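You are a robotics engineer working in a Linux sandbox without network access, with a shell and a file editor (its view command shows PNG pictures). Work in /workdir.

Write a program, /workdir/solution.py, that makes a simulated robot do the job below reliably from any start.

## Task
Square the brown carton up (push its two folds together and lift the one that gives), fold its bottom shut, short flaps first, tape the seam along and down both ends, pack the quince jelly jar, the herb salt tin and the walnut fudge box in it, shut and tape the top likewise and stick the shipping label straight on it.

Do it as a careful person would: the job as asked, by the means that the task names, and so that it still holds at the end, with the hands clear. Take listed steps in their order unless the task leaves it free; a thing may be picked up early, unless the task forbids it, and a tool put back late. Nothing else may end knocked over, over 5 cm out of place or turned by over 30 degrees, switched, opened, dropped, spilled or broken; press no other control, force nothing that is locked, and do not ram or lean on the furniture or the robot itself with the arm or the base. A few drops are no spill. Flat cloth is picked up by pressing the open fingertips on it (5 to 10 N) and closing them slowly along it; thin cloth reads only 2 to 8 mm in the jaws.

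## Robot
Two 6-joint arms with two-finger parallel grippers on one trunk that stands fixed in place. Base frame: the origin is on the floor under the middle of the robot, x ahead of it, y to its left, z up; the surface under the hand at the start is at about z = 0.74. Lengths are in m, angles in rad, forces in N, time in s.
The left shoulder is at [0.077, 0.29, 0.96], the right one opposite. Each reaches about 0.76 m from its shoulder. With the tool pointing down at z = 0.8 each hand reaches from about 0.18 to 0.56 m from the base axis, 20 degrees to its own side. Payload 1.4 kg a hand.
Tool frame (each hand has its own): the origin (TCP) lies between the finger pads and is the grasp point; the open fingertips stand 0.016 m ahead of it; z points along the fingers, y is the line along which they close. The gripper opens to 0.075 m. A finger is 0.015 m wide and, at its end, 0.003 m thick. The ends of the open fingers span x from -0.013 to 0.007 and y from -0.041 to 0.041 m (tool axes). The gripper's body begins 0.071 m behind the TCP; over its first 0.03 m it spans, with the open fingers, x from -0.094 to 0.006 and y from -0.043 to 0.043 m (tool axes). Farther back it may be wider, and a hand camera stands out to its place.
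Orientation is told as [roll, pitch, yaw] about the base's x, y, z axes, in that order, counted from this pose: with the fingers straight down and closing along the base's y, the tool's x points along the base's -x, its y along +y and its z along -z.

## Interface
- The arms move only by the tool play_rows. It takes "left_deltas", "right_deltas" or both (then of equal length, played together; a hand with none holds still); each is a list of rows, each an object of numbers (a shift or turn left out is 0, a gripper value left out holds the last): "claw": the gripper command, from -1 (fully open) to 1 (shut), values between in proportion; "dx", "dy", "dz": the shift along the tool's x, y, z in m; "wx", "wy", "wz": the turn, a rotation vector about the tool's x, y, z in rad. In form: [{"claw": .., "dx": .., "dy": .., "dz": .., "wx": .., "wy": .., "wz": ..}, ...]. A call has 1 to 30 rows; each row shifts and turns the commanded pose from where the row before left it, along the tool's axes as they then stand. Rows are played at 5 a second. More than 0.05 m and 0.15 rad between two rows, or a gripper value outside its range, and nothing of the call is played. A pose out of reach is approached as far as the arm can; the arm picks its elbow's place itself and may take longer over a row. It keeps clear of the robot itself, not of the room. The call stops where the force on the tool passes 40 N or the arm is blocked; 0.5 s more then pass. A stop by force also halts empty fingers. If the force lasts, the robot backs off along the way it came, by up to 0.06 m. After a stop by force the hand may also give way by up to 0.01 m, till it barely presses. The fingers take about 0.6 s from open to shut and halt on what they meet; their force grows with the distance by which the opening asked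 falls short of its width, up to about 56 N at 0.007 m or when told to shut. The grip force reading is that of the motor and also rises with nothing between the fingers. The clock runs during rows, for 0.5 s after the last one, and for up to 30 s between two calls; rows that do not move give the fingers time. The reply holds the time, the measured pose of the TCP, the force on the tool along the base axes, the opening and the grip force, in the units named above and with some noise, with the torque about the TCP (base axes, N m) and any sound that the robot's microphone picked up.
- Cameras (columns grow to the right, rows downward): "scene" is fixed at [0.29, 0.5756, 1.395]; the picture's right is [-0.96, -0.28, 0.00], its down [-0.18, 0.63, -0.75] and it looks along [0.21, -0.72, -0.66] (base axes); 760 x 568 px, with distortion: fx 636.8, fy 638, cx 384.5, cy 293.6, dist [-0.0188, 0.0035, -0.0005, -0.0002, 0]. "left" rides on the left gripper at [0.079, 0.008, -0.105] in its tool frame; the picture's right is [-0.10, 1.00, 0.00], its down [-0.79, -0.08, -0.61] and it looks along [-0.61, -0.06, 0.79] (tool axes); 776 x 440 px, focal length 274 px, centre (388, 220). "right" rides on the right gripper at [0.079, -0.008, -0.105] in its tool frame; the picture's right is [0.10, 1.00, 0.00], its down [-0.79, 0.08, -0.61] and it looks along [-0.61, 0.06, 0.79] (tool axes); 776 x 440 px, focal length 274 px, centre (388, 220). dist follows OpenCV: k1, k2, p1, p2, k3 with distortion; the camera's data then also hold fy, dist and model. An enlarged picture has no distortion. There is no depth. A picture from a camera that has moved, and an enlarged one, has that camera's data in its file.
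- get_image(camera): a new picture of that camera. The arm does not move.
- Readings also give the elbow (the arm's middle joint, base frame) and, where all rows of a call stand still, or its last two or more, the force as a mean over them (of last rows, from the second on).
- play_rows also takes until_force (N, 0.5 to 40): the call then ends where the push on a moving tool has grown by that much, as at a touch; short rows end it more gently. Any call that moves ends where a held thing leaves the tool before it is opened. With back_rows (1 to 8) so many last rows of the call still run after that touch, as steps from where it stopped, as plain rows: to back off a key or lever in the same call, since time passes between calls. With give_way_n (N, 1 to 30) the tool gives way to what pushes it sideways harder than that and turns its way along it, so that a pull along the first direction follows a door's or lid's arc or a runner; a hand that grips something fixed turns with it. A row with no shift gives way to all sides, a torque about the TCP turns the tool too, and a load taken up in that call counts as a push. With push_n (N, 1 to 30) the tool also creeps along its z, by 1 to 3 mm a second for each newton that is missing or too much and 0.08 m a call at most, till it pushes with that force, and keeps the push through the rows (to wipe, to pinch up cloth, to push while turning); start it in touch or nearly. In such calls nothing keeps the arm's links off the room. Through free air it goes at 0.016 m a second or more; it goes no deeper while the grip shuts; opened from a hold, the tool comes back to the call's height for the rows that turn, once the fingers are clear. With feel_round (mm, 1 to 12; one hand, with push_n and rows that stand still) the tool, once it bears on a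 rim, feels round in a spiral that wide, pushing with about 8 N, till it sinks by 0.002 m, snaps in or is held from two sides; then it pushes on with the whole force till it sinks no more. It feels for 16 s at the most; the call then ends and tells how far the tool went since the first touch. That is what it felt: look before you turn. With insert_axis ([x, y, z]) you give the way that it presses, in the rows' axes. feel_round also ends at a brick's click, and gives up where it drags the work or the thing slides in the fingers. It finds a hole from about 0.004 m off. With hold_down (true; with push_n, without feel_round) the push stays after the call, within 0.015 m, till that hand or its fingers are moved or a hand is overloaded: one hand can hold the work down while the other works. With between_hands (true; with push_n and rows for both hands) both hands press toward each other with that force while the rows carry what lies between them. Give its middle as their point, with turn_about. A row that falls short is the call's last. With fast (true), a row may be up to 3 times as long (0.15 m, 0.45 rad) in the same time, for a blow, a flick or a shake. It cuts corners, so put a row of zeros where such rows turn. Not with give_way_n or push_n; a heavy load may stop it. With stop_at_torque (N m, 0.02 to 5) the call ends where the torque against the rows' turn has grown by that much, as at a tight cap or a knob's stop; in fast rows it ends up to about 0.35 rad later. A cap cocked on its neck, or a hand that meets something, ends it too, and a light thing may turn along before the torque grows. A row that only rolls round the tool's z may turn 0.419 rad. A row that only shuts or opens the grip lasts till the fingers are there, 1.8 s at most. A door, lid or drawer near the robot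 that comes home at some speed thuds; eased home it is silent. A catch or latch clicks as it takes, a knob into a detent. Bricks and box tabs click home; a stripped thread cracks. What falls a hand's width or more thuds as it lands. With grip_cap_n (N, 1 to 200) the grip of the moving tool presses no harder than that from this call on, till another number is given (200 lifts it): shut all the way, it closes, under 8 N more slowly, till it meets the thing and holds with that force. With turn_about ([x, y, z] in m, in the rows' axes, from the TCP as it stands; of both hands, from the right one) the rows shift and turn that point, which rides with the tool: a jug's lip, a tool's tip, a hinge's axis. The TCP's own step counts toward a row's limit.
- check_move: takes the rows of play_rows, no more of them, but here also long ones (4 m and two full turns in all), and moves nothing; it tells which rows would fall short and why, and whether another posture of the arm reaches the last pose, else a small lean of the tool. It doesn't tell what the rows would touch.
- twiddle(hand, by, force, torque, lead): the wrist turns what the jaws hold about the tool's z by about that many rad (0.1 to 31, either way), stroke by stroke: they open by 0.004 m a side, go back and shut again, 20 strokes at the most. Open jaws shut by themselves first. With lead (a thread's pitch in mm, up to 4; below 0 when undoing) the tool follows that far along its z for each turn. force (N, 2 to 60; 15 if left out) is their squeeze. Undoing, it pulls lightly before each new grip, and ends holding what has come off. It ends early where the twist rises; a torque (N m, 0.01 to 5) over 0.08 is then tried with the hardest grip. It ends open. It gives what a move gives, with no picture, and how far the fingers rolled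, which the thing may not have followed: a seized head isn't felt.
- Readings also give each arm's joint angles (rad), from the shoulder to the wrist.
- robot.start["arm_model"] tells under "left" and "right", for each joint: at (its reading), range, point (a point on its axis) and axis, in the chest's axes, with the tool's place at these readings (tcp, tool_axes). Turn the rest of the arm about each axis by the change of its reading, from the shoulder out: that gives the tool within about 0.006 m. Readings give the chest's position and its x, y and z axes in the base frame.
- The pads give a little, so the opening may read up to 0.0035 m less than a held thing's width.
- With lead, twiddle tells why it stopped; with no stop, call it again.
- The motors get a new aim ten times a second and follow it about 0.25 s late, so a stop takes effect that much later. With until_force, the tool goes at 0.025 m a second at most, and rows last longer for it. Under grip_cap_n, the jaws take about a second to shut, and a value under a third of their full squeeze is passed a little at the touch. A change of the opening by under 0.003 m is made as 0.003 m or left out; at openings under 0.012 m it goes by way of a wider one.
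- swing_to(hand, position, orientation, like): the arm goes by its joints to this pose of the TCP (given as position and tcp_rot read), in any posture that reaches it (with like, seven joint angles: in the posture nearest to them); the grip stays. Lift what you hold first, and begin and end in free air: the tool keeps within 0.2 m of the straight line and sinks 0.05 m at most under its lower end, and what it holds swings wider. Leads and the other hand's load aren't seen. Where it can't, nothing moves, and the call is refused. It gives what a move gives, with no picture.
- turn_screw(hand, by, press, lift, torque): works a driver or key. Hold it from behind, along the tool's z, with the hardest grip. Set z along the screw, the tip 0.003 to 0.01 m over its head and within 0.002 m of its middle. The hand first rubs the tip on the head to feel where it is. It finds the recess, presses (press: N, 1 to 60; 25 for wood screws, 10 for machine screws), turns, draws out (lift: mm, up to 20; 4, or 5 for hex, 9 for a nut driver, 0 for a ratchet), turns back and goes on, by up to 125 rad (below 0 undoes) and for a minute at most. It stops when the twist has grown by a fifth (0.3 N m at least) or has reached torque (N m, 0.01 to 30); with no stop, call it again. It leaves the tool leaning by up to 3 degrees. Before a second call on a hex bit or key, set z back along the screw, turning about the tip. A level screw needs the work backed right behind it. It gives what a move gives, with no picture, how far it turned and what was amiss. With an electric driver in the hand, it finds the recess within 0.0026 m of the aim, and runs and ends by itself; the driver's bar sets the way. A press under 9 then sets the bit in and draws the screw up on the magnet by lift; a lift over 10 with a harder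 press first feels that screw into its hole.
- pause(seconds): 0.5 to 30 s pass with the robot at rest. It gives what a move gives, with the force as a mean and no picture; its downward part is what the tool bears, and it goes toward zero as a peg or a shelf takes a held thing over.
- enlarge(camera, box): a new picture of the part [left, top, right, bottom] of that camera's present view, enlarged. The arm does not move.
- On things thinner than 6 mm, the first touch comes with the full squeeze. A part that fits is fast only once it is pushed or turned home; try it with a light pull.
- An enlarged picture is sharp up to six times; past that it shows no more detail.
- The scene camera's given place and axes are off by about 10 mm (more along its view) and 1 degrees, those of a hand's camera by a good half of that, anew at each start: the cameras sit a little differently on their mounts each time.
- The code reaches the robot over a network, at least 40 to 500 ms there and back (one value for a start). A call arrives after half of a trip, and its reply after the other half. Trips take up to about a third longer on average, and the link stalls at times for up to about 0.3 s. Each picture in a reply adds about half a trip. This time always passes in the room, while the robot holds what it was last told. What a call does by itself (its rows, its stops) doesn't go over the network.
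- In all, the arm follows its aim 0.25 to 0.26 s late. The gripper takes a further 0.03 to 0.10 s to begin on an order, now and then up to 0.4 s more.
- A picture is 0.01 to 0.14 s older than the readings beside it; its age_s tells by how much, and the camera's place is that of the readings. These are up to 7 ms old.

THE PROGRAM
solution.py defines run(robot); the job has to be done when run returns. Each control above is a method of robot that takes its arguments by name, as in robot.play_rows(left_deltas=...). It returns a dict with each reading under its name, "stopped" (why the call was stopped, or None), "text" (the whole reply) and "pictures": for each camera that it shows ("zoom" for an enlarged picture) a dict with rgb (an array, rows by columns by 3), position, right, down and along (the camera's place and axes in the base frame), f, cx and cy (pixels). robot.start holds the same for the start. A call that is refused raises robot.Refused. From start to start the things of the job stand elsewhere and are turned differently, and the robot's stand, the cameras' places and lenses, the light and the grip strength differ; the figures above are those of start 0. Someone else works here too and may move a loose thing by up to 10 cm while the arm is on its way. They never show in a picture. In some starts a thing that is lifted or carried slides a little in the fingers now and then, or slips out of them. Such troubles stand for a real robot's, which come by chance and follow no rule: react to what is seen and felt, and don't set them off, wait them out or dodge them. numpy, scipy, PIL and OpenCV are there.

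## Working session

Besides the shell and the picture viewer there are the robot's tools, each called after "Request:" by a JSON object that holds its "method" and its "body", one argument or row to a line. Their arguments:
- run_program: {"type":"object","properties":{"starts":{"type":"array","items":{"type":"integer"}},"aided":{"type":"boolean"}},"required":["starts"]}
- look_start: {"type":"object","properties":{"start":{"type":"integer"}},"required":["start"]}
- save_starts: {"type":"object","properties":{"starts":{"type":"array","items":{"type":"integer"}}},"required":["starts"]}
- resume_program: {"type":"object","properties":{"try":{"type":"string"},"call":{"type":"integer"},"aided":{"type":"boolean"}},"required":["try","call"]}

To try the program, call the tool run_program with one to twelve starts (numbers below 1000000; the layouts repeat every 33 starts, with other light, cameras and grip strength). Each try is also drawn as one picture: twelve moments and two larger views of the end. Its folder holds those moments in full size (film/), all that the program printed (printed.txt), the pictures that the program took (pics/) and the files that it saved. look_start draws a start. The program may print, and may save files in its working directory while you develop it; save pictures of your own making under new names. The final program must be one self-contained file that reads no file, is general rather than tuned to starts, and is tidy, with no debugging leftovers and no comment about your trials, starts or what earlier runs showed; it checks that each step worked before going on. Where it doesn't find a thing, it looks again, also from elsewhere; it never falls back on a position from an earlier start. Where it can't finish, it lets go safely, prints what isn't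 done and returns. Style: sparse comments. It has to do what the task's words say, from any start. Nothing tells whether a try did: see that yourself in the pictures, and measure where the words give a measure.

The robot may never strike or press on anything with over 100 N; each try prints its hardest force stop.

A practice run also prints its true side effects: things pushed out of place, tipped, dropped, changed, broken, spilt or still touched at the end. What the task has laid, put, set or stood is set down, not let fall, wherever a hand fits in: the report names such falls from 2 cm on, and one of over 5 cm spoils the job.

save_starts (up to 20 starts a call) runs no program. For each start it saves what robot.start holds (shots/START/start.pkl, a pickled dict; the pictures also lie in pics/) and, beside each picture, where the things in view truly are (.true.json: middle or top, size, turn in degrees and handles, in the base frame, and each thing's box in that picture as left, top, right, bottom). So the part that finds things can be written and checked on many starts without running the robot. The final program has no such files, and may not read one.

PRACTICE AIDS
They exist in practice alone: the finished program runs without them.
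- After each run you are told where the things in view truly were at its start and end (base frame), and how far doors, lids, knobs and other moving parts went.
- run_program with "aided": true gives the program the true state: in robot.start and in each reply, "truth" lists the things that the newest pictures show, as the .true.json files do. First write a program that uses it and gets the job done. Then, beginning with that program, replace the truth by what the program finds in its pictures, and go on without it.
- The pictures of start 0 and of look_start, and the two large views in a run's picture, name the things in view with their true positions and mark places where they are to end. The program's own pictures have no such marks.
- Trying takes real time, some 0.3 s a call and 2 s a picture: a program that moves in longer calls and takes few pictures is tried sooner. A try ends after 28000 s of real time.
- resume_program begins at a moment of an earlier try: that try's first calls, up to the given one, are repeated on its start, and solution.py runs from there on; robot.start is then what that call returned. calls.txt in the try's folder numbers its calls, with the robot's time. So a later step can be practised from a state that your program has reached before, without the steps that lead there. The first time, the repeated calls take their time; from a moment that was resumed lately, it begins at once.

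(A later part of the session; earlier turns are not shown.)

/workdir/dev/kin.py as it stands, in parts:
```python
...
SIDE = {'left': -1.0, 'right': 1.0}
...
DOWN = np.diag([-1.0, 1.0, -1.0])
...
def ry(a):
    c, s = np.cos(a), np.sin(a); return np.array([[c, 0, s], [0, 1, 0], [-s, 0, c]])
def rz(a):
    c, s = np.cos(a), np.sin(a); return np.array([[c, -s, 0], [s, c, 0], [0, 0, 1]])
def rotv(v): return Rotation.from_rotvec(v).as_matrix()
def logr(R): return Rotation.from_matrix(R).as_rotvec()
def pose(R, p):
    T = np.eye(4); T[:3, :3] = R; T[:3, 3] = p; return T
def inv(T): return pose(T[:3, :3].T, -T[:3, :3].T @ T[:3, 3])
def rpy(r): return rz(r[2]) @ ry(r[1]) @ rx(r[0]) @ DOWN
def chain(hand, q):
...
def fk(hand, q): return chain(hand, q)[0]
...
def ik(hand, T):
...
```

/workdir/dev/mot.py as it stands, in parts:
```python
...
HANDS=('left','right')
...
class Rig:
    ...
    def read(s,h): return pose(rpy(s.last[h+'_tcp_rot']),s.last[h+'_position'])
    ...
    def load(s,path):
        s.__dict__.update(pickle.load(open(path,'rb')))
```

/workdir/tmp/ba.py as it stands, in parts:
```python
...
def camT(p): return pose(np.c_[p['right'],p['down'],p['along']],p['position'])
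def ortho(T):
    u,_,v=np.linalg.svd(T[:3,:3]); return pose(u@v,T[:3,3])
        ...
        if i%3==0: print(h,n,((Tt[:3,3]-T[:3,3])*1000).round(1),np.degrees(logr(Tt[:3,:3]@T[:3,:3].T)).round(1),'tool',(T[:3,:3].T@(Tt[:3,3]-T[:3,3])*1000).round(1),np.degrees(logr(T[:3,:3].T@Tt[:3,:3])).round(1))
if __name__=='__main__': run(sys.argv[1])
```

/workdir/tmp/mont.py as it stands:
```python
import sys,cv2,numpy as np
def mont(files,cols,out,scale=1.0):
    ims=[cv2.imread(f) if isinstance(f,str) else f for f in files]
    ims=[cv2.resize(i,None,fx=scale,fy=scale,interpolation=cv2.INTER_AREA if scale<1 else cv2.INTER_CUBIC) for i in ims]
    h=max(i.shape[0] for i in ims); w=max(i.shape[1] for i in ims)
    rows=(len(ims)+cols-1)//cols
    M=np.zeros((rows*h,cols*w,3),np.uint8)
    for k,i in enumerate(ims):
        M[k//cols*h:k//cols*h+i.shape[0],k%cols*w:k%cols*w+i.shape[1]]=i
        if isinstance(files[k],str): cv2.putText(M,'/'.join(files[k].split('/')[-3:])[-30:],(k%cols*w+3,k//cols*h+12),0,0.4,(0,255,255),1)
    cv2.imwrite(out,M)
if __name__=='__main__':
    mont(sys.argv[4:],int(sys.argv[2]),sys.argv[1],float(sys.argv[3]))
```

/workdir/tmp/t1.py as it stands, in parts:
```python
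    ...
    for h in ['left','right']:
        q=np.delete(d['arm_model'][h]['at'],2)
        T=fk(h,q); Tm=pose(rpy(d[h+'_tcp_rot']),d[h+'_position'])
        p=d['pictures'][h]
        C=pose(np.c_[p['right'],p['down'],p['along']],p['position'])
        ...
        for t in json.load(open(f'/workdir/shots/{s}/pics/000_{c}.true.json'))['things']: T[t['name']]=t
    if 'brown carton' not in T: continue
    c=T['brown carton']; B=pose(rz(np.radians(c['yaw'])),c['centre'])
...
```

```bash
cd /workdir; cat > tmp/fit.py <<'E'
import sys; sys.path.insert(0,'/workdir/dev')
from mot import *
from ba import camT,ortho
from scipy.optimize import least_squares
d=sys.argv[1]
pics,truth,st=pickle.load(open(d+'/pics.pkl','rb'))
C,X,ci,pi,uv,e=pickle.load(open(d+'/ba.pkl','rb'))
L=pickle.load(open(d+'/log.pkl','rb'))
def grav(h,q):
    T,pts,ax=chain(h,q)
    ms=[(1.3,(pts[1]+pts[2])/2,2),(1.0,(pts[2]+pts[3])/2,3),(.45,pts[3],4),(.4,pts[4],5),(.7,(T@[-.035,0,-.09,1])[:3],6)]
    tau=np.zeros(6)
    for m,p,k in ms:
        for j in range(k): tau[j]+=np.cross(p-pts[j],[0,0,-9.81*m])@ax[j]
    return tau
Q=[];G=[];DIR=[];M=[];H=[]
for h,n,p,l in pics:
    T=pose(rpy(l['r'][h+'_tcp_rot']),l['r'][h+'_position']); q=ik(h,T)[0]
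    Q.append(q);G.append(grav(h,q));DIR.append(np.clip((ik(h,l['cmd'][h])[0]-q)/.005,-1,1));M.append(inv(T)@ortho(camT(p)));H.append(h)
print(np.array(G).mean(0),np.array(G).std(0))
def model(x,i,use):
    h=H[i];y=x[7+36*(h=='right'):][:36]
    q=Q[i]+y[:6]+use[0]*y[12:18]*G[i]+use[1]*y[18:24]*np.tanh(G[i]/.05)+use[2]*y[24:30]*DIR[i]
    return pose(rotv(y[33:36]*use[3]),y[30:33]*use[3])@fk(h,q)@pose(rotv(y[9:12]),y[6:9])@M[i]
def res(x,use,raw=False):
    o=[]
    for i in range(len(pics)):
        A=model(x,i,use); B=pose(rotv(x[3:6])@C[i,:3,:3],(1+x[6])*rotv(x[3:6])@(C[i,:3,3]-[.4,0,.9])+x[:3]+[.4,0,.9])
        o.append(np.r_[(A[:3,3]-B[:3,3])*1000,np.degrees(logr(A[:3,:3].T@B[:3,:3]))*4])
    if raw: return np.array(o)
    return np.r_[np.ravel(o),x*20]
for use in [(0,0,0,0),(1,0,0,0),(1,1,0,0),(1,1,1,0),(1,1,1,1)]:
    r=least_squares(res,np.zeros(79),args=(use,),loss='soft_l1',max_nfev=12)
    o=res(r.x,use,True); print(use,'rms mm',o[:,:3].std(0),'deg',o[:,3:].std(0)/4,'sim',r.x[:7])
    if use[1]:
      for k in (0,1):
        y=r.x[7+36*k:][:36]
        print('  ',HANDS[k],'off',np.degrees(y[:6]).round(2),'mount',(y[6:9]*1000).round(1),np.degrees(y[9:12]).round(2),'flex',np.degrees(y[12:18]).round(2),'\n      lash',np.degrees(y[18:24]).round(2),'dir',np.degrees(y[24:30]).round(2),'base',y[30:])
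E
cd tmp; time python3 fit.py ../runs/005_start3
```

```text
[0.     7.9006 5.261  0.3237 0.0132 0.0011] [0.     2.6641 0.3329 0.305  0.1563 0.0192]
(0, 0, 0, 0) rms mm [0.8522 0.7606 0.6902] deg [0.1285 0.1537 0.1809] sim [ 0.0006 -0.0066 -0.0073 -0.0015 -0.0018  0.0344 -0.0064]
(1, 0, 0, 0) rms mm [3.9202 2.81   2.0924] deg [0.7478 0.8393 1.1471] sim [ 0.0021 -0.0044 -0.0027 -0.005   0.0022  0.0018 -0.0001]
(1, 1, 0, 0) rms mm [3.9016 2.8019 1.9701] deg [0.6677 0.8004 1.0462] sim [ 0.002  -0.0044 -0.003  -0.0053  0.0023  0.0022 -0.0002]
   left off [ 0.37  0.05 -0.01 -0.02  0.25 -0.3 ] mount [-3.9  4.   3.8] [-0.15  0.15  0.29] flex [ 0.    0.11 -0.1  -0.02  0.03 -0.  ] 
      lash [-0.    0.05 -0.01 -0.02  0.15 -0.05] dir [ 0.  0. -0. -0.  0. -0.] base [-0. -0. -0.  0.  0. -0.]
   right off [ 0.5  -0.    0.01  0.04 -0.23 -0.54] mount [ 2.  -7.6 -4.9] [-0.1  -0.07 -0.52] flex [ 0.    0.07  0.01  0.03  0.02 -0.  ] 
      lash [ 0.   -0.    0.01  0.1   0.15 -0.02] dir [0. 0. 0. 0. 0. 0.] base [0. 0. 0. 0. 0. 0.]
(1, 1, 1, 0) rms mm [3.8336 2.7157 1.8405] deg [0.6056 0.724  0.9113] sim [ 0.0019 -0.0046 -0.0035 -0.0057  0.0028  0.0031 -0.0006]
   left off [ 0.4   0.07 -0.02 -0.02  0.31 -0.31] mount [-4.   3.9  4.1] [-0.2   0.15  0.3 ] flex [ 0.    0.12 -0.11 -0.01  0.04 -0.  ] 
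      lash [ 0.    0.07 -0.02 -0.02  0.19 -0.03] dir [-0.06 -0.16 -0.03 -0.04  0.03  0.02] base [ 0.  0.  0. -0.  0. -0.]
   right off [ 0.55 -0.02  0.01  0.04 -0.27 -0.68] mount [ 1.9 -7.5 -5. ] [-0.09 -0.1  -0.66] flex [-0.    0.09  0.01  0.03  0.02 -0.  ] 
      lash [-0.   -0.02  0.01  0.12  0.17 -0.03] dir [ 0.03 -0.1   0.06 -0.02 -0.06  0.08] base [0. 0. 0. 0. 0. 0.]
(1, 1, 1, 1) rms mm [3.8613 2.7199 1.5983] deg [0.639  0.7363 0.9052] sim [ 0.0008 -0.0033 -0.0016 -0.0052  0.0025  0.0013 -0.0017]
   left off [ 0.27  0.03 -0.   -0.02  0.28 -0.27] mount [-3.5  3.5  1.7] [-0.19  0.11  0.26] flex [ 0.    0.08 -0.02 -0.02  0.04 -0.  ] 
      lash [-0.    0.03 -0.   -0.02  0.17 -0.01] dir [-0.07 -0.11 -0.05 -0.02  0.02 -0.02] base [ 0.0023  0.002  -0.0011  0.0025 -0.0014 -0.0053]
   right off [ 0.36  0.01 -0.    0.03 -0.22 -0.58] mount [ 1.7 -8.3 -2.9] [-0.08 -0.08 -0.56] flex [-0.    0.11 -0.03  0.03  0.02 -0.  ] 
      lash [-0.    0.01 -0.    0.1   0.15 -0.02] dir [ 0.04 -0.11  0.08 -0.02 -0.06  0.07] base [-0.0031  0.0012  0.0027 -0.0002 -0.0024  0.0053]
real	0m23.056s
user	0m26.153s
sys	0m0.162s
```

```bash
cd /workdir/tmp; python3 - <<'E'
s=open('fit.py').read()
s=s.replace("r=least_squares(res,np.zeros(79),args=(use,),loss='soft_l1',max_nfev=12)","r=least_squares(res,np.zeros(79),args=(use,),method='lm',max_nfev=500)").replace("if use[1]:","if True:")
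open('fit.py','w').write(s)
E
time python3 fit.py ../runs/005_start3
```

```text
[0.     7.9006 5.261  0.3237 0.0132 0.0011] [0.     2.6641 0.3329 0.305  0.1563 0.0192]
(0, 0, 0, 0) rms mm [0.8518 0.7721 0.6709] deg [0.1299 0.1459 0.184 ] sim [ 0.0005 -0.0064 -0.0077 -0.0011 -0.0011  0.0347 -0.0065]
   left off [ 0.63  1.17 -0.49 -0.08  1.77  0.4 ] mount [-5.6  2.4 10.5] [-0.41 -0.01 -0.41] flex [0. 0. 0. 0. 0. 0.] 
      lash [0. 0. 0. 0. 0. 0.] dir [0. 0. 0. 0. 0. 0.] base [0. 0. 0. 0. 0. 0.]
   right off [-0.31  0.89  0.41 -1.3  -1.38 -2.7 ] mount [ 1.1 -7.2 -2.3] [ 0.13 -0.08 -2.68] flex [0. 0. 0. 0. 0. 0.] 
      lash [0. 0. 0. 0. 0. 0.] dir [0. 0. 0. 0. 0. 0.] base [0. 0. 0. 0. 0. 0.]
(1, 0, 0, 0) rms mm [0.7401 0.7311 0.6369] deg [0.089  0.121  0.1433] sim [ 0.     -0.0059 -0.0084  0.0007  0.0011  0.0352 -0.0063]
   left off [ 0.61  0.71  0.85 -0.18  1.63  0.42] mount [-5.3  2.4 11.2] [-0.4   0.06 -0.42] flex [ 0.    0.04 -0.24  0.5   1.2   0.51] 
      lash [0. 0. 0. 0. 0. 0.] dir [0. 0. 0. 0. 0. 0.] base [0. 0. 0. 0. 0. 0.]
   right off [-0.28  0.78  0.72 -1.23 -1.46 -2.69] mount [ 1.3 -7.1 -1.2] [ 0.08 -0.04 -2.67] flex [ 0.    0.02 -0.08  0.71  0.41  3.07] 
      lash [0. 0. 0. 0. 0. 0.] dir [0. 0. 0. 0. 0. 0.] base [0. 0. 0. 0. 0. 0.]
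(1, 1, 0, 0) rms mm [0.7412 0.724  0.623 ] deg [0.078  0.1186 0.1428] sim [ 0.     -0.0059 -0.0083  0.0007  0.0009  0.0353 -0.0061]
   left off [ 0.62  0.35  0.46 -0.1   1.64  0.42] mount [-5.3  2.4 11.1] [-0.41  0.06 -0.43] flex [ 0.    0.04 -0.25  0.51  0.67  0.  ] 
      lash [ 0.    0.35  0.46 -0.11  0.1   0.04] dir [0. 0. 0. 0. 0. 0.] base [0. 0. 0. 0. 0. 0.]
   right off [-0.28  0.4   0.44 -1.22 -1.46 -2.69] mount [ 1.3 -7.1 -1.2] [ 0.07 -0.05 -2.67] flex [ 0.    0.02 -0.11  0.37  0.16  0.16] 
      lash [0.   0.4  0.44 0.12 0.04 0.32] dir [0. 0. 0. 0. 0. 0.] base [0. 0. 0. 0. 0. 0.]
(1, 1, 1, 0) rms mm [0.5842 0.4979 0.5511] deg [0.077  0.0703 0.0897] sim [-0.0005 -0.006  -0.0089  0.0007  0.0038  0.0356 -0.0072]
   left off [ 0.64  0.35  0.09 -0.07  1.55  0.47] mount [-5.2  2.7 10.9] [-0.44  0.05 -0.48] flex [ 0.    0.05 -0.11  0.42  0.63 -0.01] 
      lash [ 0.    0.35  0.09 -0.09  0.12  0.02] dir [-0.19 -0.06  0.01 -0.03 -0.06 -0.04] base [0. 0. 0. 0. 0. 0.]
   right off [-0.27  0.39  0.5  -1.2  -1.46 -2.69] mount [ 1.1 -7.1 -1.2] [ 0.07 -0.   -2.68] flex [ 0.    0.03 -0.13  0.46  0.25  0.1 ] 
      lash [0.   0.39 0.5  0.12 0.12 0.16] dir [-0.14 -0.07 -0.01  0.02 -0.01 -0.05] base [0. 0. 0. 0. 0. 0.]
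(1, 1, 1, 1) rms mm [0.3746 0.4105 0.4527] deg [0.0588 0.0612 0.0806] sim [-0.0007 -0.0059 -0.0043 -0.0021  0.0004  0.0221 -0.0089]
   left off [ 0.61  0.16 -0.1  -0.24  1.6   0.33] mount [-5.3  2.9  9.2] [-0.44  0.   -0.34] flex [0.   0.05 0.08 0.21 0.5  0.07] 
      lash [ 0.    0.16 -0.1  -0.25  0.1   0.07] dir [-0.19 -0.06 -0.01 -0.02 -0.06 -0.06] base [-0.0017  0.0018  0.0035 -0.0005  0.002  -0.0099]
   right off [-0.62  0.26  0.61 -0.86 -1.49 -2.76] mount [ 1.  -7.1 -1.8] [ 0.08 -0.02 -2.74] flex [ 0.    0.04 -0.2   0.46  0.25  0.07] 
      lash [0.   0.26 0.61 0.13 0.08 0.14] dir [-0.15 -0.07 -0.03  0.01 -0.02 -0.05] base [ 0.0025  0.0041  0.0008 -0.0028 -0.0034 -0.0098]
real	0m14.506s
user	0m14.535s
sys	0m0.087s
```

```bash
cd /workdir
cat > dev/mot.py <<'E'
import numpy as np, pickle, os
from kin import *
np.set_printoptions(precision=4,suppress=True,linewidth=220)
HANDS=('left','right')
FRIC=np.array([.004,.016,.014,.011,.011,.009])
CAL3={'left':(np.radians([0.63,1.17,-0.49,-0.08,1.77,0.8]),np.array([-5.3,2.1,10.5])/1000,np.radians([-.41,0,0])),
      'right':(np.radians([-0.31,0.89,0.41,-1.3,-1.38,-5.38]),np.array([1.4,-5.1,-2.3])/1000,np.radians([.13,-.08,0]))}
def between(A,B,t):
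    return pose(A[:3,:3]@rotv(logr(A[:3,:3].T@B[:3,:3])*t), A[:3,3]+(B[:3,3]-A[:3,3])*t)
def gap(A,B): return np.linalg.norm(A[:3,3]-B[:3,3]), np.linalg.norm(logr(A[:3,:3].T@B[:3,:3]))
def tool(z,x,p,at=(0,0,0)):
    z=np.array(z,float); z/=np.linalg.norm(z); x=np.array(x,float); x=x-z*(x@z); x/=np.linalg.norm(x)
    R=np.c_[x,np.cross(z,x),z]
    return pose(R,np.array(p,float)-R@np.array(at,float))
def tr(x=0,y=0,z=0): return pose(np.eye(3),[x,y,z])
def rot(R): return pose(R,[0,0,0])
def pt(T,p): return np.asarray(p,float)@T[:3,:3].T+T[:3,3]
def camT(p):
    u,_,v=np.linalg.svd(np.c_[p['right'],p['down'],p['along']]); return pose(u@v,p['position'])
class Rig:
    def __init__(s,robot,cal=CAL3):
        s.robot=robot; s.n=0; s.log=[]; s.shots=[]
        s.last=robot.start; s.truth={}
        s.note(robot.start)
        s.off={h:cal[h][0] for h in HANDS}; s.mnt={h:pose(rotv(cal[h][2]),cal[h][1]) for h in HANDS}
        s.cmd={};s.aim={};s.lag={};s.bias={}
        if 'left_position' in robot.start:
            for h in HANDS: s.sync(h)
    def sync(s,h):
        s.cmd[h]=s.read(h); s.aim[h]=s.now(h); s.lag[h]=np.zeros(6); s.bias[h]=np.zeros(6)
    def note(s,r):
        for t in r.get('truth',[]): s.truth[t['name'].replace('brown carton ','')]=dict(t,n=s.n)
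        if 'left_position' in r: s.last=r
    def call(s,name,**k):
        r=getattr(s.robot,name)(**k); s.n+=1; s.note(r); return r
    def read(s,h): return pose(rpy(s.last[h+'_tcp_rot']),s.last[h+'_position'])
    def q(s,h): return ik(h,s.read(h))[0]+s.off[h]
    def now(s,h): return fk(h,s.q(h))
    def rec(s,tag):
        s.log.append(dict(n=s.n,tag=tag,cmd=dict(s.cmd),aim=dict(s.aim),r={k:v for k,v in s.last.items() if k not in('pictures','text','truth','arm_model')}))
    def rows(s,h,T,comp):
        q=ik(h,T)[0]; d=q-ik(h,s.aim[h])[0]; s.aim[h]=T
        s.lag[h]=np.clip(s.lag[h]+d*2,-FRIC,FRIC)
        C=fk(h,q-s.off[h]+s.lag[h]*comp+s.bias[h]); D=inv(s.cmd[h])@C
        v=np.r_[D[:3,3],logr(D[:3,:3])]; k=max(1,np.linalg.norm(v[:3])/.0499,np.linalg.norm(v[3:])/.1499); v/=k
        s.cmd[h]=s.cmd[h]@pose(rotv(v[3:]),v[:3])
        return dict(zip(('dx','dy','dz','wx','wy','wz'),map(float,v)))
    def play(s,paths,claws={},comp=0.9,**opt):
        n=max(len(p) for p in paths.values())
        for a in range(0,n,30):
            rows={}
            for h,p in paths.items():
                out=[]
                for i in range(a,min(n,a+30)):
                    row=s.rows(h,p[min(i,len(p)-1)],comp)
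                    if h in claws: row['claw']=float(claws[h])
                    out.append(row)
                rows[h+'_deltas']=out
            r=s.call('play_rows',**rows,**opt)
            s.rec('play')
            if r['stopped']:
                print('STOP',s.n,r['stopped'])
                for h in paths: s.sync(h)
                return r['stopped']
    def line(s,h,goals,v=0.035,w=0.11):
        out=[]; A=s.aim[h]
        for B in goals:
            d,a=gap(A,B); n=max(1,int(np.ceil(max(d/v,a/w))))
            out+=[between(A,B,(i+1)/n) for i in range(n)]; A=B
        return out
    def jline(s,h,B,v=0.04,w=0.12):
        qa,_=ik(h,s.aim[h]); qb,m=ik(h,B)
        assert m>0,(h,qb,m)
        n=2
        while True:
            P=[s.aim[h]]+[fk(h,qa+(qb-qa)*(i+1)/n) for i in range(n)]
            g=np.array([gap(a,b) for a,b in zip(P,P[1:])])
            if g[:,0].max()<v and g[:,1].max()<w: return P[1:]
            n+=1
    def move(s,v=0.035,w=0.11,claws={},opt={},**goals):
        paths={h:s.line(h,g if isinstance(g,list) else [g],v,w) for h,g in goals.items()}
        for h,p in paths.items():
            m=[ik(h,T)[1] for T in p]
            assert min(m)>0,('UNREACHABLE',h,min(m),ik(h,p[np.argmin(m)])[0],p[np.argmin(m)][:3,3])
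        return s.play(paths,claws,**opt)
    def jmove(s,claws={},**goals):
        return s.play({h:s.jline(h,g) for h,g in goals.items()},claws)
    def trim(s,*hands,n=2,tol=.0015):
        for i in range(n):
            hs=[h for h in hands if gap(s.now(h),s.aim[h])[0]>tol or gap(s.now(h),s.aim[h])[1]>.012]
            if not hs: return
            for h in hs: s.bias[h]=s.bias[h]+0.8*(ik(h,s.aim[h])[0]-s.q(h))
            s.play({h:[s.aim[h]]*2 for h in hs})
    def grip(s,h,c,**opt): return s.play({h:[s.aim[h]]},{h:c},**opt)
    def shot(s,cam,p):
        p=dict(p); T=camT(p)
        if cam!='scene': T=s.now(cam)@s.mnt[cam]@inv(s.read(cam))@T
        p['T']=T; p['cam']=cam; p['n']=s.n; p['hands']={h:s.now(h) for h in HANDS}; p['truth']={k:v for k,v in s.truth.items() if v['n']==s.n}
        s.shots.append(p); return p
    def pic(s,cam): return s.shot(cam,s.call('get_image',camera=cam)['pictures'][cam])
    def zoom(s,cam,box): return s.shot(cam,s.call('enlarge',camera=cam,box=[int(b) for b in box])['pictures']['zoom'])
    def zoomat(s,P,size):
        p=s.scene; X=pt(inv(camT(p)),P); u=X[:2]/X[2]*p['f']+[p['cx'],p['cy']]; w=size/X[2]*p['f']/2
        u=np.clip(u,[w,w*.75],[760-w,568-w*.75])
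        return s.zoom('scene',[u[0]-w,u[1]-w*.75,u[0]+w,u[1]+w*.75])
    def show(s,tag,hands=HANDS):
        o=f'[{s.n}] {tag}'
        for h in hands:
            T=s.now(h); C=s.aim[h]
            o+=f' | {h[0]} p={T[:3,3].round(3)} e={np.round((T[:3,3]-C[:3,3])*1000).astype(int)} er={np.round(np.degrees(logr(T[:3,:3]@C[:3,:3].T))).astype(int)} F={np.round(s.last[h+"_force"]).astype(int)} w={s.last[h+"_width"]}'
        print(o)
    def state(s):
        o=''
        for k,t in s.truth.items():
            if t['n']==s.n:
                if 'now' in t: o+=f" {''.join(w[0] for w in k.split())}={t['now']:.0f}"
                elif k in('brown carton','red tape gun'): o+=f" {k[-6:]}={t['centre']},y{t['yaw']:.0f},t{t['tilt']}"
        print('    ',o)
    def save(s,name='log'):
        pickle.dump((s.log,s.shots),open(name+'.pkl','wb'))
    def mark(s,name):
        d={k:v for k,v in s.__dict__.items() if k not in('robot','log','last','shots')}
        d['last']={k:v for k,v in s.last.items() if k!='pictures'}
        pickle.dump(d,open(f'mark_{name}.pkl','wb')); print('MARK',name,'call',s.n)
    def load(s,path):
        s.__dict__.update(pickle.load(open(path,'rb')))
E
cat > solution.py <<'E'
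import sys; sys.path.insert(0,'/workdir/dev')
from mot import *
def run(robot):
    g=Rig(robot); g.scene={k:v for k,v in robot.start['pictures']['scene'].items() if k!='rgb'}
    try: go(g)
    finally: g.save()
def go(g):
    g.jmove(left=pose(rz(0.3)@DOWN,[0.27,0.42,1.0]))
    S=np.array(g.scene['position'])
    P=np.array([0.47,-0.25,0.88]); v=(P-S); v/=np.linalg.norm(v)
    side=np.cross(v,[0,0,1]); side/=np.linalg.norm(side); dn=np.cross(v,side)
    for claw in (-1,1):
      for z,x in ((side,-np.cross(v,side)),(side,-v),(v,[0,0,1])):
        T=tool(z,x,P+side*0.03)
        print(ik('right',T))
        if ik('right',T)[1]<0: continue
        g.jmove(right=T,claws={'right':claw}); g.trim('right'); g.show('g',['right'])
        g.zoomat(pt(T,[0,0,-.07]),0.36)
    g.jmove(right=pose(DOWN,[.35,-.4,1.0]),claws={'right':-1})
    G=np.array([0.464,-0.54,0.769])
    for p,R in (([.50,-.54,.90],ry(-.0)@DOWN@rz(0)),([.52,-.50,.86],ry(.2)@DOWN),([.52,-.40,.87],rz(-1.3)@ry(-.1)@DOWN),([.48,-.62,.87],rz(1.0)@ry(.0)@DOWN)):
        T=pose(R,p); print(ik('right',T))
        if ik('right',T)[1]<0: continue
        g.jmove(right=T); g.trim('right'); g.show('gun',['right']); g.pic('right')
        C=g.shots[-1]; X=pt(inv(C['T']),[.59,-.52,.765]); u=X[:2]/X[2]*274+[388,220]; u=np.clip(u,[110,62],[666,378])
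        g.zoom('right',[u[0]-110,u[1]-62,u[0]+110,u[1]+62])
    g.jmove(right=pose(DOWN,[.3,-.4,1.0]))
    for p,R in (([.46,.05,.90],ry(-.3)@DOWN),([.53,.16,.86],rz(-1.2)@ry(-.7)@DOWN),([.45,.08,.86],rz(-.3)@ry(-1.3)@DOWN)):
        T=pose(R,p); print(ik('left',T))
        if ik('left',T)[1]<0: continue
        g.jmove(left=T); g.trim('left'); g.show('label',['left']); g.pic('left')
    g.zoomat([.57,.05,.79],.2)
E
```

```text
(no output)
```

Request:
{"method": "run_program", "body": {
  "starts": [3]
}}

```text
start 3: the program ran to its end; ended at 45 s after 28 calls; force stops 0; side effects: none; picture: runs/006_start3/film.png
truly, at the start (base frame, m): brown carton middle [0.445, -0.167, 0.742], turned -90.0 degrees; quince jelly jar middle [0.446, 0.01, 0.777], turned -90.0 degrees; brown carton inside top [0.398, -0.167, 0.816], turned -90.0 degrees; herb salt tin middle [0.446, 0.11, 0.77], turned -90.0 degrees; walnut fudge box middle [0.317, 0.093, 0.758], turned 64.0 degrees; shipping label middle [0.559, 0.05, 0.815], turned -90.0 degrees; brown carton left bottom flap middle [0.359, -0.135, 0.748], turned to 0.0 degrees (shut 90.0, open 0.0); brown carton front bottom flap middle [0.355, -0.167, 0.742], turned to 0.0 degrees (shut 90.0, open 0.0); brown carton left wall middle [0.445, -0.135, 0.748], turned to 2.0 degrees (shut 90.0, open 0.0); brown carton back bottom flap middle [0.355, -0.312, 0.751], turned to 0.0 degrees (shut 90.0, open 0.0); brown carton right bottom flap middle [0.359, -0.345, 0.744], turned to -0.0 degrees (shut 90.0, open 0.0); brown carton back wall middle [0.445, -0.312, 0.751], turned to 178.0 degrees (shut 90.0, open 0.0); brown carton left top flap middle [0.532, -0.135, 0.748], turned to 0.0 degrees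 (shut 90.0, open 0.0); brown carton front top flap middle [0.536, -0.167, 0.742], turned to 0.0 degrees (shut 90.0, open 0.0); brown carton right wall middle [0.445, -0.345, 0.744], turned to 2.0 degrees (shut 90.0, open 0.0); label stand middle [0.589, 0.05, 0.777], turned -90.0 degrees
truly, at the end (base frame, m): quince jelly jar middle [0.446, 0.01, 0.777], turned -90.0 degrees; brown carton inside top [0.398, -0.167, 0.816], turned -90.0 degrees; herb salt tin middle [0.446, 0.11, 0.77], turned -90.0 degrees; walnut fudge box middle [0.317, 0.093, 0.758], turned 64.0 degrees; shipping label middle [0.559, 0.05, 0.815], turned -90.0 degrees; label stand middle [0.589, 0.05, 0.777], turned -90.0 degrees; brown carton left wall middle [0.445, -0.135, 0.748], turned to 2.0 degrees (shut 90.0, open 0.0); brown carton left top flap middle [0.532, -0.135, 0.748], turned to 0.0 degrees (shut 90.0, open 0.0); brown carton left bottom flap middle [0.359, -0.135, 0.748], turned to 0.0 degrees (shut 90.0, open 0.0); brown carton right bottom flap middle [0.359, -0.345, 0.744], turned to -0.0 degrees (shut 90.0, open 0.0); brown carton back bottom flap middle [0.355, -0.312, 0.751], turned to 0.0 degrees (shut 90.0, open 0.0); brown carton front top flap middle [0.536, -0.167, 0.742], turned to 0.0 degrees (shut 90.0, open 0.0); brown carton front bottom flap middle [0.355, -0.167, 0.742], turned to 0.0 degrees (shut 90.0, open 0.0); brown carton right wall middle [0.445, -0.345, 0.744], turned to 2.0 degrees (shut 90.0, open 0.0); brown carton back wall middle [0.445, -0.312, 0.751], turned to 178.0 degrees (shut 90.0, open 0.0); red tape gun middle [0.464, -0.54, 0.769], turned 0.0 degrees
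truly, parts that move: brown carton left bottom flap turns from 90 (shut) to 0 (open) degrees: 0 at the start, 0 to 0 on the way, 0 at the end; brown carton front bottom flap turns from 90 (shut) to 0 (open) degrees: 0 at the start, 0 to 0 on the way, 0 at the end; brown carton left wall turns from 90 (shut) to 0 (open) degrees: 2 at the start, 2 to 2 on the way, 2 at the end; brown carton back bottom flap turns from 90 (shut) to 0 (open) degrees: 0 at the start, 0 to 0 on the way, 0 at the end; brown carton right bottom flap turns from 90 (shut) to 0 (open) degrees: -0 at the start, -0 to -0 on the way, -0 at the end; brown carton back wall turns from 90 (shut) to 0 (open) degrees: 178 at the start, 178 to 178 on the way, 178 at the end; brown carton left top flap turns from 90 (shut) to 0 (open) degrees: 0 at the start, 0 to 0 on the way, 0 at the end; brown carton front top flap turns from 90 (shut) to 0 (open) degrees: 0 at the start, 0 to 0 on the way, 0 at the end
(array([ 0.3034,  1.0213,  2.4824, -1.9329,  2.3511,  2.3985]), np.float64(-0.39685279518019057))
(array([ 0.4363,  1.0042,  2.3038, -1.7372,  2.484 , -2.3139]), np.float64(-0.2548740105851728))
(array([-0.2644,  0.5647,  1.8883,  0.4629,  0.7672,  1.8795]), np.float64(0.17948680986503174))
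[4] g | r p=[ 0.497 -0.263  0.879] e=[ 1  0 -1] er=[ 1  0 -1] F=[-1  0  1] w=0.075
(array([ 0.3034,  1.0213,  2.4824, -1.9329,  2.3511,  2.3985]), np.float64(-0.39685279518019057))
(array([ 0.4363,  1.0042,  2.3038, -1.7372,  2.484 , -2.3139]), np.float64(-0.2548740105851728))
(array([-0.2644,  0.5647,  1.8883,  0.4629,  0.7672,  1.8795]), np.float64(0.17948680986503174))
[7] g | r p=[ 0.497 -0.264  0.879] e=[ 0  0 -1] er=[0 0 0] F=[-1  2  0] w=0.0
(array([-0.4602,  1.2375,  0.2402,  1.6639,  1.5708, -0.4602]), np.float64(-0.34431361991923537))
(array([-0.3569,  1.3505,  0.2402,  1.7386,  1.6403, -0.3504]), np.float64(-0.6394800943916212))
(array([-0.2641,  0.9085,  0.9368,  1.2452,  1.6568,  1.0337]), np.float64(0.29082807976646663))
[12] gun | r p=[ 0.524 -0.401  0.872] e=[ 4 -1  2] er=[ 0 -1 -1] F=[ 0 -1  1] w=0.075
(array([-0.5673,  1.2824,  0.2402,  1.619 ,  1.5708, -1.5673]), np.float64(-0.11826670220826063))
(array([0.5665, 0.726 , 1.1404, 1.0198, 1.7301, 0.5461]), np.float64(0.5139704993667582))
[18] label | l p=[0.463 0.048 0.901] e=[ 3 -2  1] er=[ 0 -1  0] F=[-6  3 -2] w=0.075
(array([ 0.16  ,  0.6629,  1.4895,  0.5862,  0.9817, -0.9163]), np.float64(0.9467261229283145))
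[22] label | l p=[0.532 0.161 0.859] e=[ 2  1 -1] er=[ 0 -1 -1] F=[ 5  0 -1] w=0.075
(array([ 0.6174,  0.4393,  2.53  , -1.1142,  1.8762,  0.0876]), np.float64(0.4218277756204156))
[26] label | l p=[0.452 0.08  0.865] e=[2 0 5] er=[-1 -1  1] F=[ 2 -1 -1] w=0.075
```

```bash
cd /workdir; python3 tmp/mont.py tmp/a.png 3 0.8 $(ls runs/006_start3/pics/*.png | sed -n 4,12p)
```

```text
(no output)
```

View /workdir/tmp/a.png

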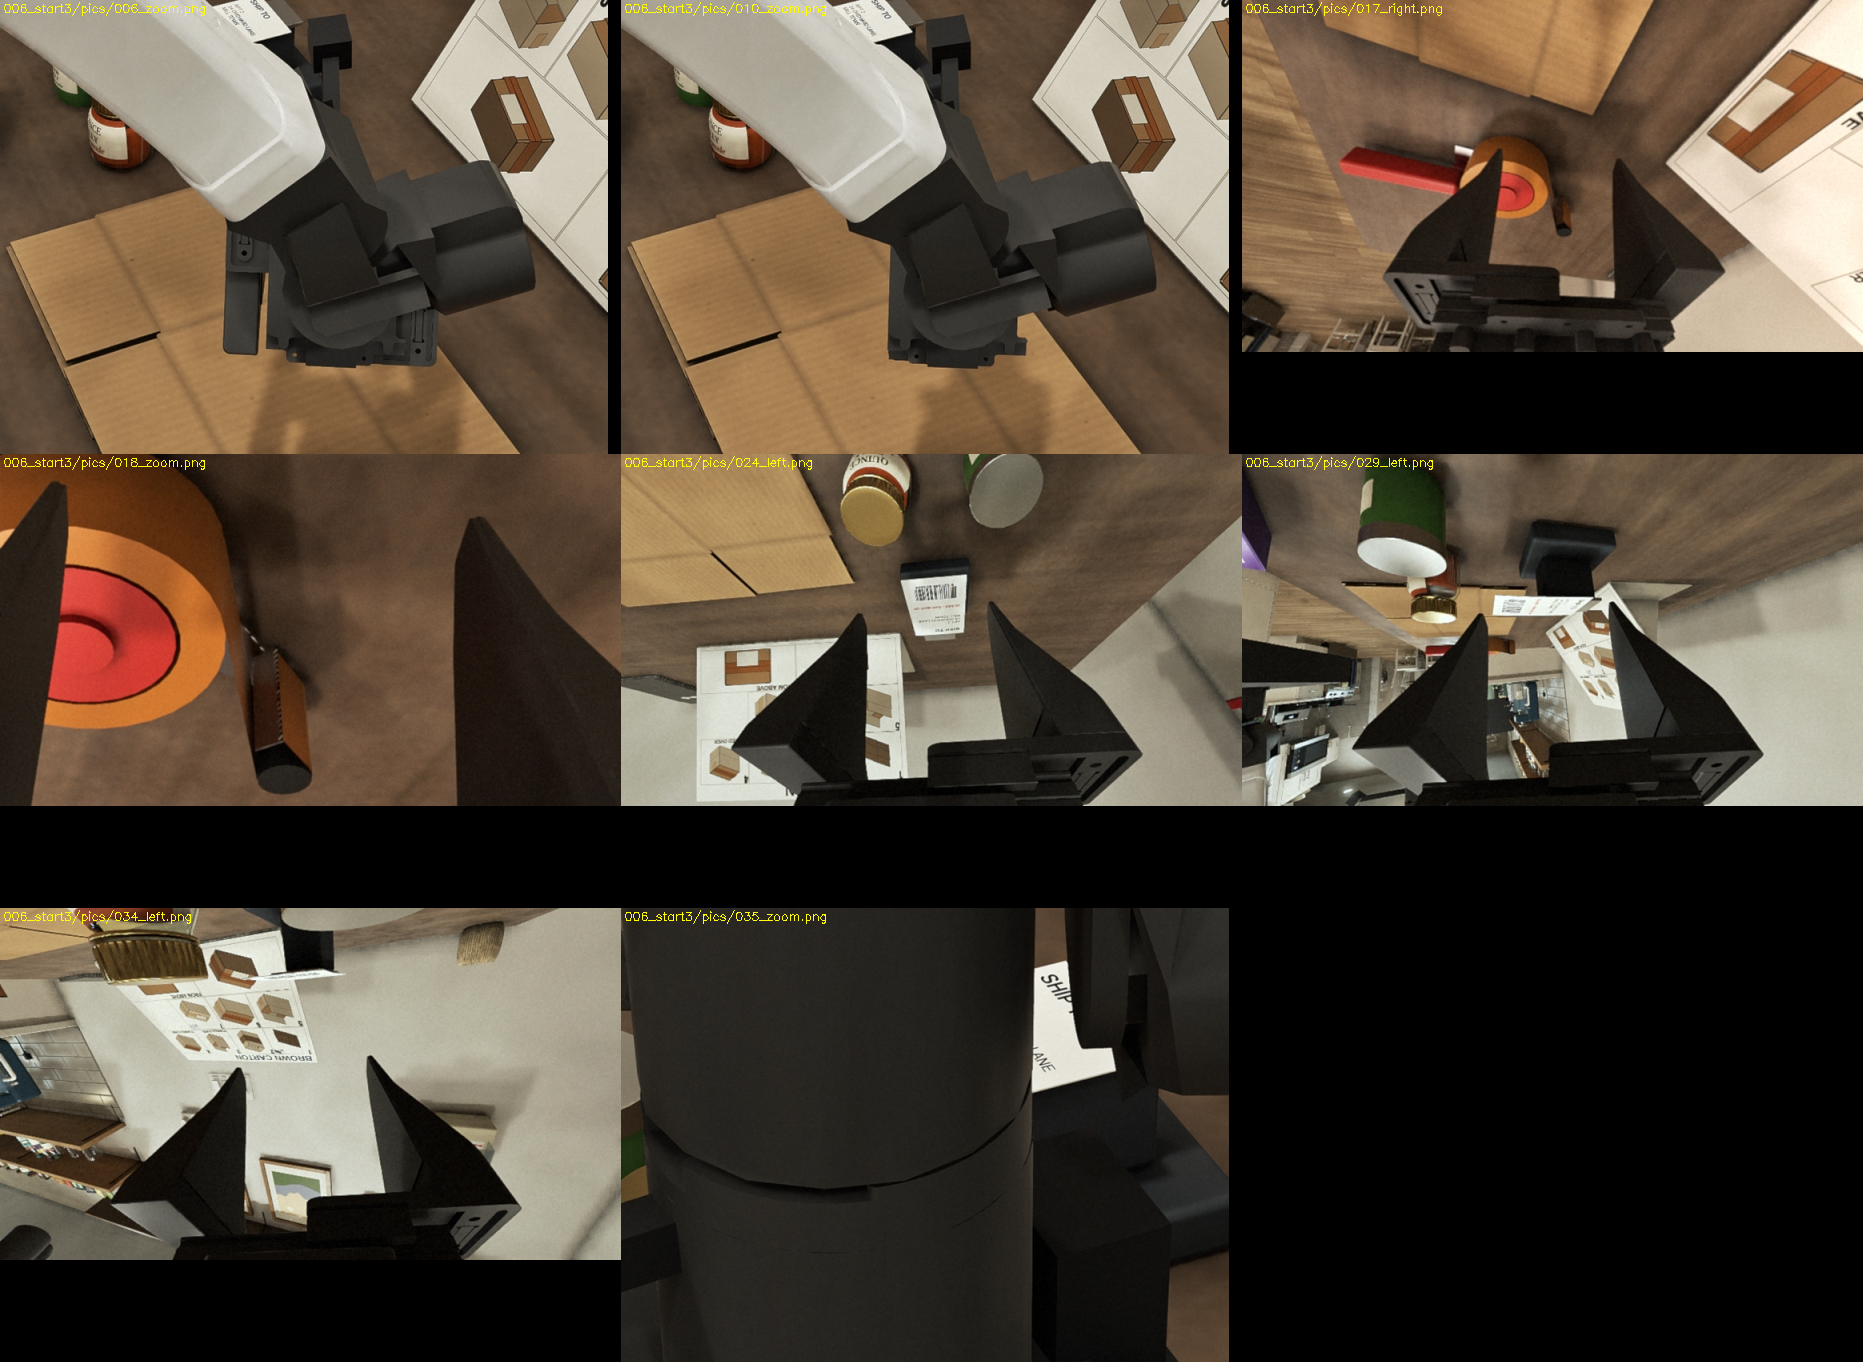

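```bash
cd /workdir; cat > solution.py <<'E'
import sys; sys.path.insert(0,'/workdir/dev')
from mot import *
def run(robot):
    g=Rig(robot); g.scene={k:v for k,v in robot.start['pictures']['scene'].items() if k!='rgb'}
    try: go(g)
    finally: g.save()
def go(g):
    rng=np.random.default_rng(0)
    P=np.array([0.5,-0.17,1.13])
    cam=np.array([0.33,0.17,1.13]); v=P-cam; v/=np.linalg.norm(v)
    # camera looks along v, fingers above the line of sight
    a=np.radians(37.7+14); up=np.array([0,0,1.]); z=v*np.cos(a)+up*np.sin(a); x=v*np.sin(a)-up*np.cos(a)
    T=tool(z,-x,cam,at=[.079,0,-.105])
    best=None
    for roll in np.linspace(-3.1,3.1,63):
        Rr=rotv(v*roll); T=tool(Rr@z,-(Rr@x)*-1*-1,cam,at=[.079,0,-.105])
        T=tool(Rr@z,Rr@(-v*np.sin(a)*-1*-1+up*np.cos(a)),cam,at=[.079,0,-.105])
        m=ik('left',T)[1]
        if best is None or m>best[0]: best=(m,T)
    print(best[0], best[1][:3,:3]@[-.61,0,.79], v)
    g.jmove(right=pose(DOWN,[.35,-.35,1.05]))
    g.jmove(left=best[1]); g.trim('left')
    views=[];Ts=[]
    cands=[]
    for i in range(20000):
        R=Rotation.random(random_state=i).as_matrix(); T=pose(R,P+rng.uniform(-.04,.04,3)-R@[-.03,0,-.07])
        q,m=ik('right',T)
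        if m>.1: cands.append((T,R.T@v,q))
    V=np.array([c[1] for c in cands])
    want=[[np.cos(t),np.sin(t),0] for t in np.arange(8)*np.pi/8]+[[0,0,-1],[.7,0,-.7],[-.7,0,-.7],[0,.7,-.7],[0,-.7,-.7]]
    sel=[cands[np.abs(V@w).argmax() if w[2]==0 else (V@w).argmax()] for w in map(np.array,want)]
    sel.sort(key=lambda c:c[2][5])
    for T,d,q in sel:
        g.jmove(right=T,claws={'right':-1}); g.trim('right',n=1)
        C=g.now('left')@tr(.079,0,-.105)
        for claw in (-1,1):
            if claw==1: g.grip('right',1)
            if not g.shots: p0=g.pic('left')
            X=pt(inv(p0['T']),pt(T,[-.02,0,-.08])); u=X[:2]/X[2]*274+[388,220]; u=np.clip(u,[230,130],[546,310])
            p=g.zoom('left',[u[0]-230,u[1]-130,u[0]+230,u[1]+130]); p['claw']=claw
        print(d.round(2))
E
```

```text
(no output)
```

Request:
{"method": "run_program", "body": {
  "starts": [3]
}}

```text
start 3: the program crashed; ended at 0 s after 0 calls; force stops 0; side effects: none; picture: runs/007_start3/film.png
truly, at the start (base frame, m): brown carton middle [0.445, -0.167, 0.742], turned -90.0 degrees; quince jelly jar middle [0.446, 0.01, 0.777], turned -90.0 degrees; brown carton inside top [0.398, -0.167, 0.816], turned -90.0 degrees; herb salt tin middle [0.446, 0.11, 0.77], turned -90.0 degrees; walnut fudge box middle [0.317, 0.093, 0.758], turned 64.0 degrees; shipping label middle [0.559, 0.05, 0.815], turned -90.0 degrees; brown carton left bottom flap middle [0.359, -0.135, 0.748], turned to 0.0 degrees (shut 90.0, open 0.0); brown carton front bottom flap middle [0.355, -0.167, 0.742], turned to 0.0 degrees (shut 90.0, open 0.0); brown carton left wall middle [0.445, -0.135, 0.748], turned to 2.0 degrees (shut 90.0, open 0.0); brown carton back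 bottom flap middle [0.355, -0.312, 0.751], turned to 0.0 degrees (shut 90.0, open 0.0); brown carton right bottom flap middle [0.359, -0.345, 0.744], turned to -0.0 degrees (shut 90.0, open 0.0); brown carton back wall middle [0.445, -0.312, 0.751], turned to 178.0 degrees (shut 90.0, open 0.0); brown carton left top flap middle [0.532, -0.135, 0.748], turned to 0.0 degrees (shut 90.0, open 0.0); brown carton front top flap middle [0.536, -0.167, 0.742], turned to 0.0 degrees (shut 90.0, open 0.0); brown carton right wall middle [0.445, -0.345, 0.744], turned to 2.0 degrees (shut 90.0, open 0.0); label stand middle [0.589, 0.05, 0.777], turned -90.0 degrees
truly, at the end (base frame, m): brown carton middle [0.445, -0.167, 0.742], turned -90.0 degrees; quince jelly jar middle [0.446, 0.01, 0.777], turned -90.0 degrees; brown carton inside top [0.398, -0.167, 0.816], turned -90.0 degrees; herb salt tin middle [0.446, 0.11, 0.77], turned -90.0 degrees; walnut fudge box middle [0.317, 0.093, 0.758], turned 64.0 degrees; shipping label middle [0.559, 0.05, 0.815], turned -90.0 degrees; brown carton left bottom flap middle [0.359, -0.135, 0.748], turned to 0.0 degrees (shut 90.0, open 0.0); brown carton front bottom flap middle [0.355, -0.167, 0.742], turned to 0.0 degrees (shut 90.0, open 0.0); brown carton left wall middle [0.445, -0.135, 0.748], turned to 2.0 degrees (shut 90.0, open 0.0); brown carton back bottom flap middle [0.355, -0.312, 0.751], turned to 0.0 degrees (shut 90.0, open 0.0); brown carton right bottom flap middle [0.359, -0.345, 0.744], turned to -0.0 degrees (shut 90.0, open 0.0); brown carton back wall middle [0.445, -0.312, 0.751], turned to 178.0 degrees (shut 90.0, open 0.0); brown carton left top flap middle [0.532, -0.135, 0.748], turned to 0.0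 degrees (shut 90.0, open 0.0); brown carton front top flap middle [0.536, -0.167, 0.742], turned to 0.0 degrees (shut 90.0, open 0.0); brown carton right wall middle [0.445, -0.345, 0.744], turned to 2.0 degrees (shut 90.0, open 0.0); label stand middle [0.589, 0.05, 0.777], turned -90.0 degrees
truly, parts that move: brown carton left bottom flap turns from 90 (shut) to 0 (open) degrees: 0 at the start, 0 to 0 on the way, 0 at the end; brown carton front bottom flap turns from 90 (shut) to 0 (open) degrees: 0 at the start, 0 to 0 on the way, 0 at the end; brown carton left wall turns from 90 (shut) to 0 (open) degrees: 2 at the start, 2 to 2 on the way, 2 at the end; brown carton back bottom flap turns from 90 (shut) to 0 (open) degrees: 0 at the start, 0 to 0 on the way, 0 at the end; brown carton right bottom flap turns from 90 (shut) to 0 (open) degrees: -0 at the start, -0 to -0 on the way, -0 at the end; brown carton back wall turns from 90 (shut) to 0 (open) degrees: 178 at the start, 178 to 178 on the way, 178 at the end; brown carton left top flap turns from 90 (shut) to 0 (open) degrees: 0 at the start, 0 to 0 on the way, 0 at the end; brown carton front top flap turns from 90 (shut) to 0 (open) degrees: 0 at the start, 0 to 0 on the way, 0 at the end
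1.075841981187971 [ 0.608  -0.7786 -0.1424] [ 0.4472 -0.8944  0.    ]
Traceback (most recent call last):
  File "solution.py", line 5, in run
    try: go(g)
         ~~^^^
  File "solution.py", line 21, in go
    g.jmove(right=pose(DOWN,[.35,-.35,1.05]))
    ~~~~~~~^^^^^^^^^^^^^^^^^^^^^^^^^^^^^^^^^^
  File "/workdir/dev/mot.py", line 87, in jmove
    return s.play({h:s.jline(h,g) for h,g in goals.items()},claws)
                     ~~~~~~~^^^^^
  File "/workdir/dev/mot.py", line 73, in jline
    assert m>0,(h,qb,m)
           ^^^
AssertionError: ('right', array([-0.1485,  0.2998,  1.197 ,  1.6448,  1.5708, -0.1485]), np.float64(-0.10880622454593136))
```

```bash
cd /workdir; cat > dev/dry.py <<'E'
"""dry run: python3 dev/dry.py START  (kinematic dummy, blank pictures)"""
import sys,os,json,pickle,runpy; sys.path.insert(0,'/workdir/dev')
from kin import *
class Dummy:
    class Refused(Exception): pass
    def __init__(s,n):
        s.start=pickle.load(open(f'/workdir/shots/{n}/start.pkl','rb')); T={}
        for c in ['scene','left','right']:
            for t in json.load(open(f'/workdir/shots/{n}/pics/000_{c}.true.json'))['things']: T[t['name']]=t
        s.start['truth']=list(T.values())
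        s.T={h:pose(rpy(s.start[h+'_tcp_rot']),s.start[h+'_position']) for h in SIDE}; s.t=0; s.w={h:.075 for h in SIDE}
        s.X={}
        for h in SIDE:
            p=s.start['pictures'][h]; s.X[h]=inv(s.T[h])@pose(np.c_[p['right'],p['down'],p['along']],p['position'])
    def reply(s):
        r=dict(stopped=None,text='',time=round(s.t,1),pictures={})
        for h in SIDE:
            r[h+'_position']=list(s.T[h][:3,3]); r[h+'_tcp_rot']=list(Rotation.from_matrix(s.T[h][:3,:3]@DOWN).as_euler('xyz'))
            r[h+'_force']=[0,0,0]; r[h+'_moment']=[0,0,0]; r[h+'_width']=s.w[h]; r[h+'_grip_force']=0
        return r
    def play_rows(s,left_deltas=None,right_deltas=None,**k):
        for h,rows in (('left',left_deltas),('right',right_deltas)):
            for r in rows or []:
                v=np.array([r.get(k,0) for k in ('dx','dy','dz','wx','wy','wz')]); s.T[h]=s.T[h]@pose(rotv(v[3:]),v[:3])
                if 'claw' in r: s.w[h]=round((1-r['claw'])*.0375,4)
        s.t+=.7+.2*len(left_deltas or right_deltas); return s.reply()
    def pause(s,seconds): s.t+=seconds; return s.reply()
    def get_image(s,camera):
        p=dict(s.start['pictures'][camera])
        if camera in SIDE:
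            C=s.T[camera]@s.X[camera]; p.update(position=C[:3,3],right=C[:3,0],down=C[:3,1],along=C[:3,2])
        return dict(stopped=None,pictures={camera:p})
    def enlarge(s,camera,box): return dict(stopped=None,pictures={'zoom':s.get_image(camera)['pictures'][camera]})
if __name__=='__main__':
    os.makedirs('/tmp/dry',exist_ok=True); os.chdir('/tmp/dry'); os.environ['DRY']='1'
    d=Dummy(int(sys.argv[1])); runpy.run_path('/workdir/solution.py')['run'](d); print('dry ok',d.t)
E
sed -i 's/\[.35,-.35,1.05\]/[.35,-.35,1.0]/' solution.py; python3 dev/dry.py 3 | tail -20
```

```text
1.075841981187971 [ 0.608  -0.7786 -0.1424] [ 0.4472 -0.8944  0.    ]
[1.   0.01 0.01]
[ 0.74  0.   -0.68]
[ 0.92 -0.38 -0.01]
[ 0.71 -0.7   0.01]
[ 0.41 -0.91 -0.  ]
[-0.02 -0.7  -0.72]
[-0.04 -1.    0.01]
[-0.34 -0.07 -0.94]
[-0.38 -0.92 -0.02]
[-0.71 -0.7   0.02]
[-0.92 -0.4  -0.  ]
[-0.3   0.48 -0.83]
[-0.7  -0.01 -0.71]
dry ok 72.39999999999999
```

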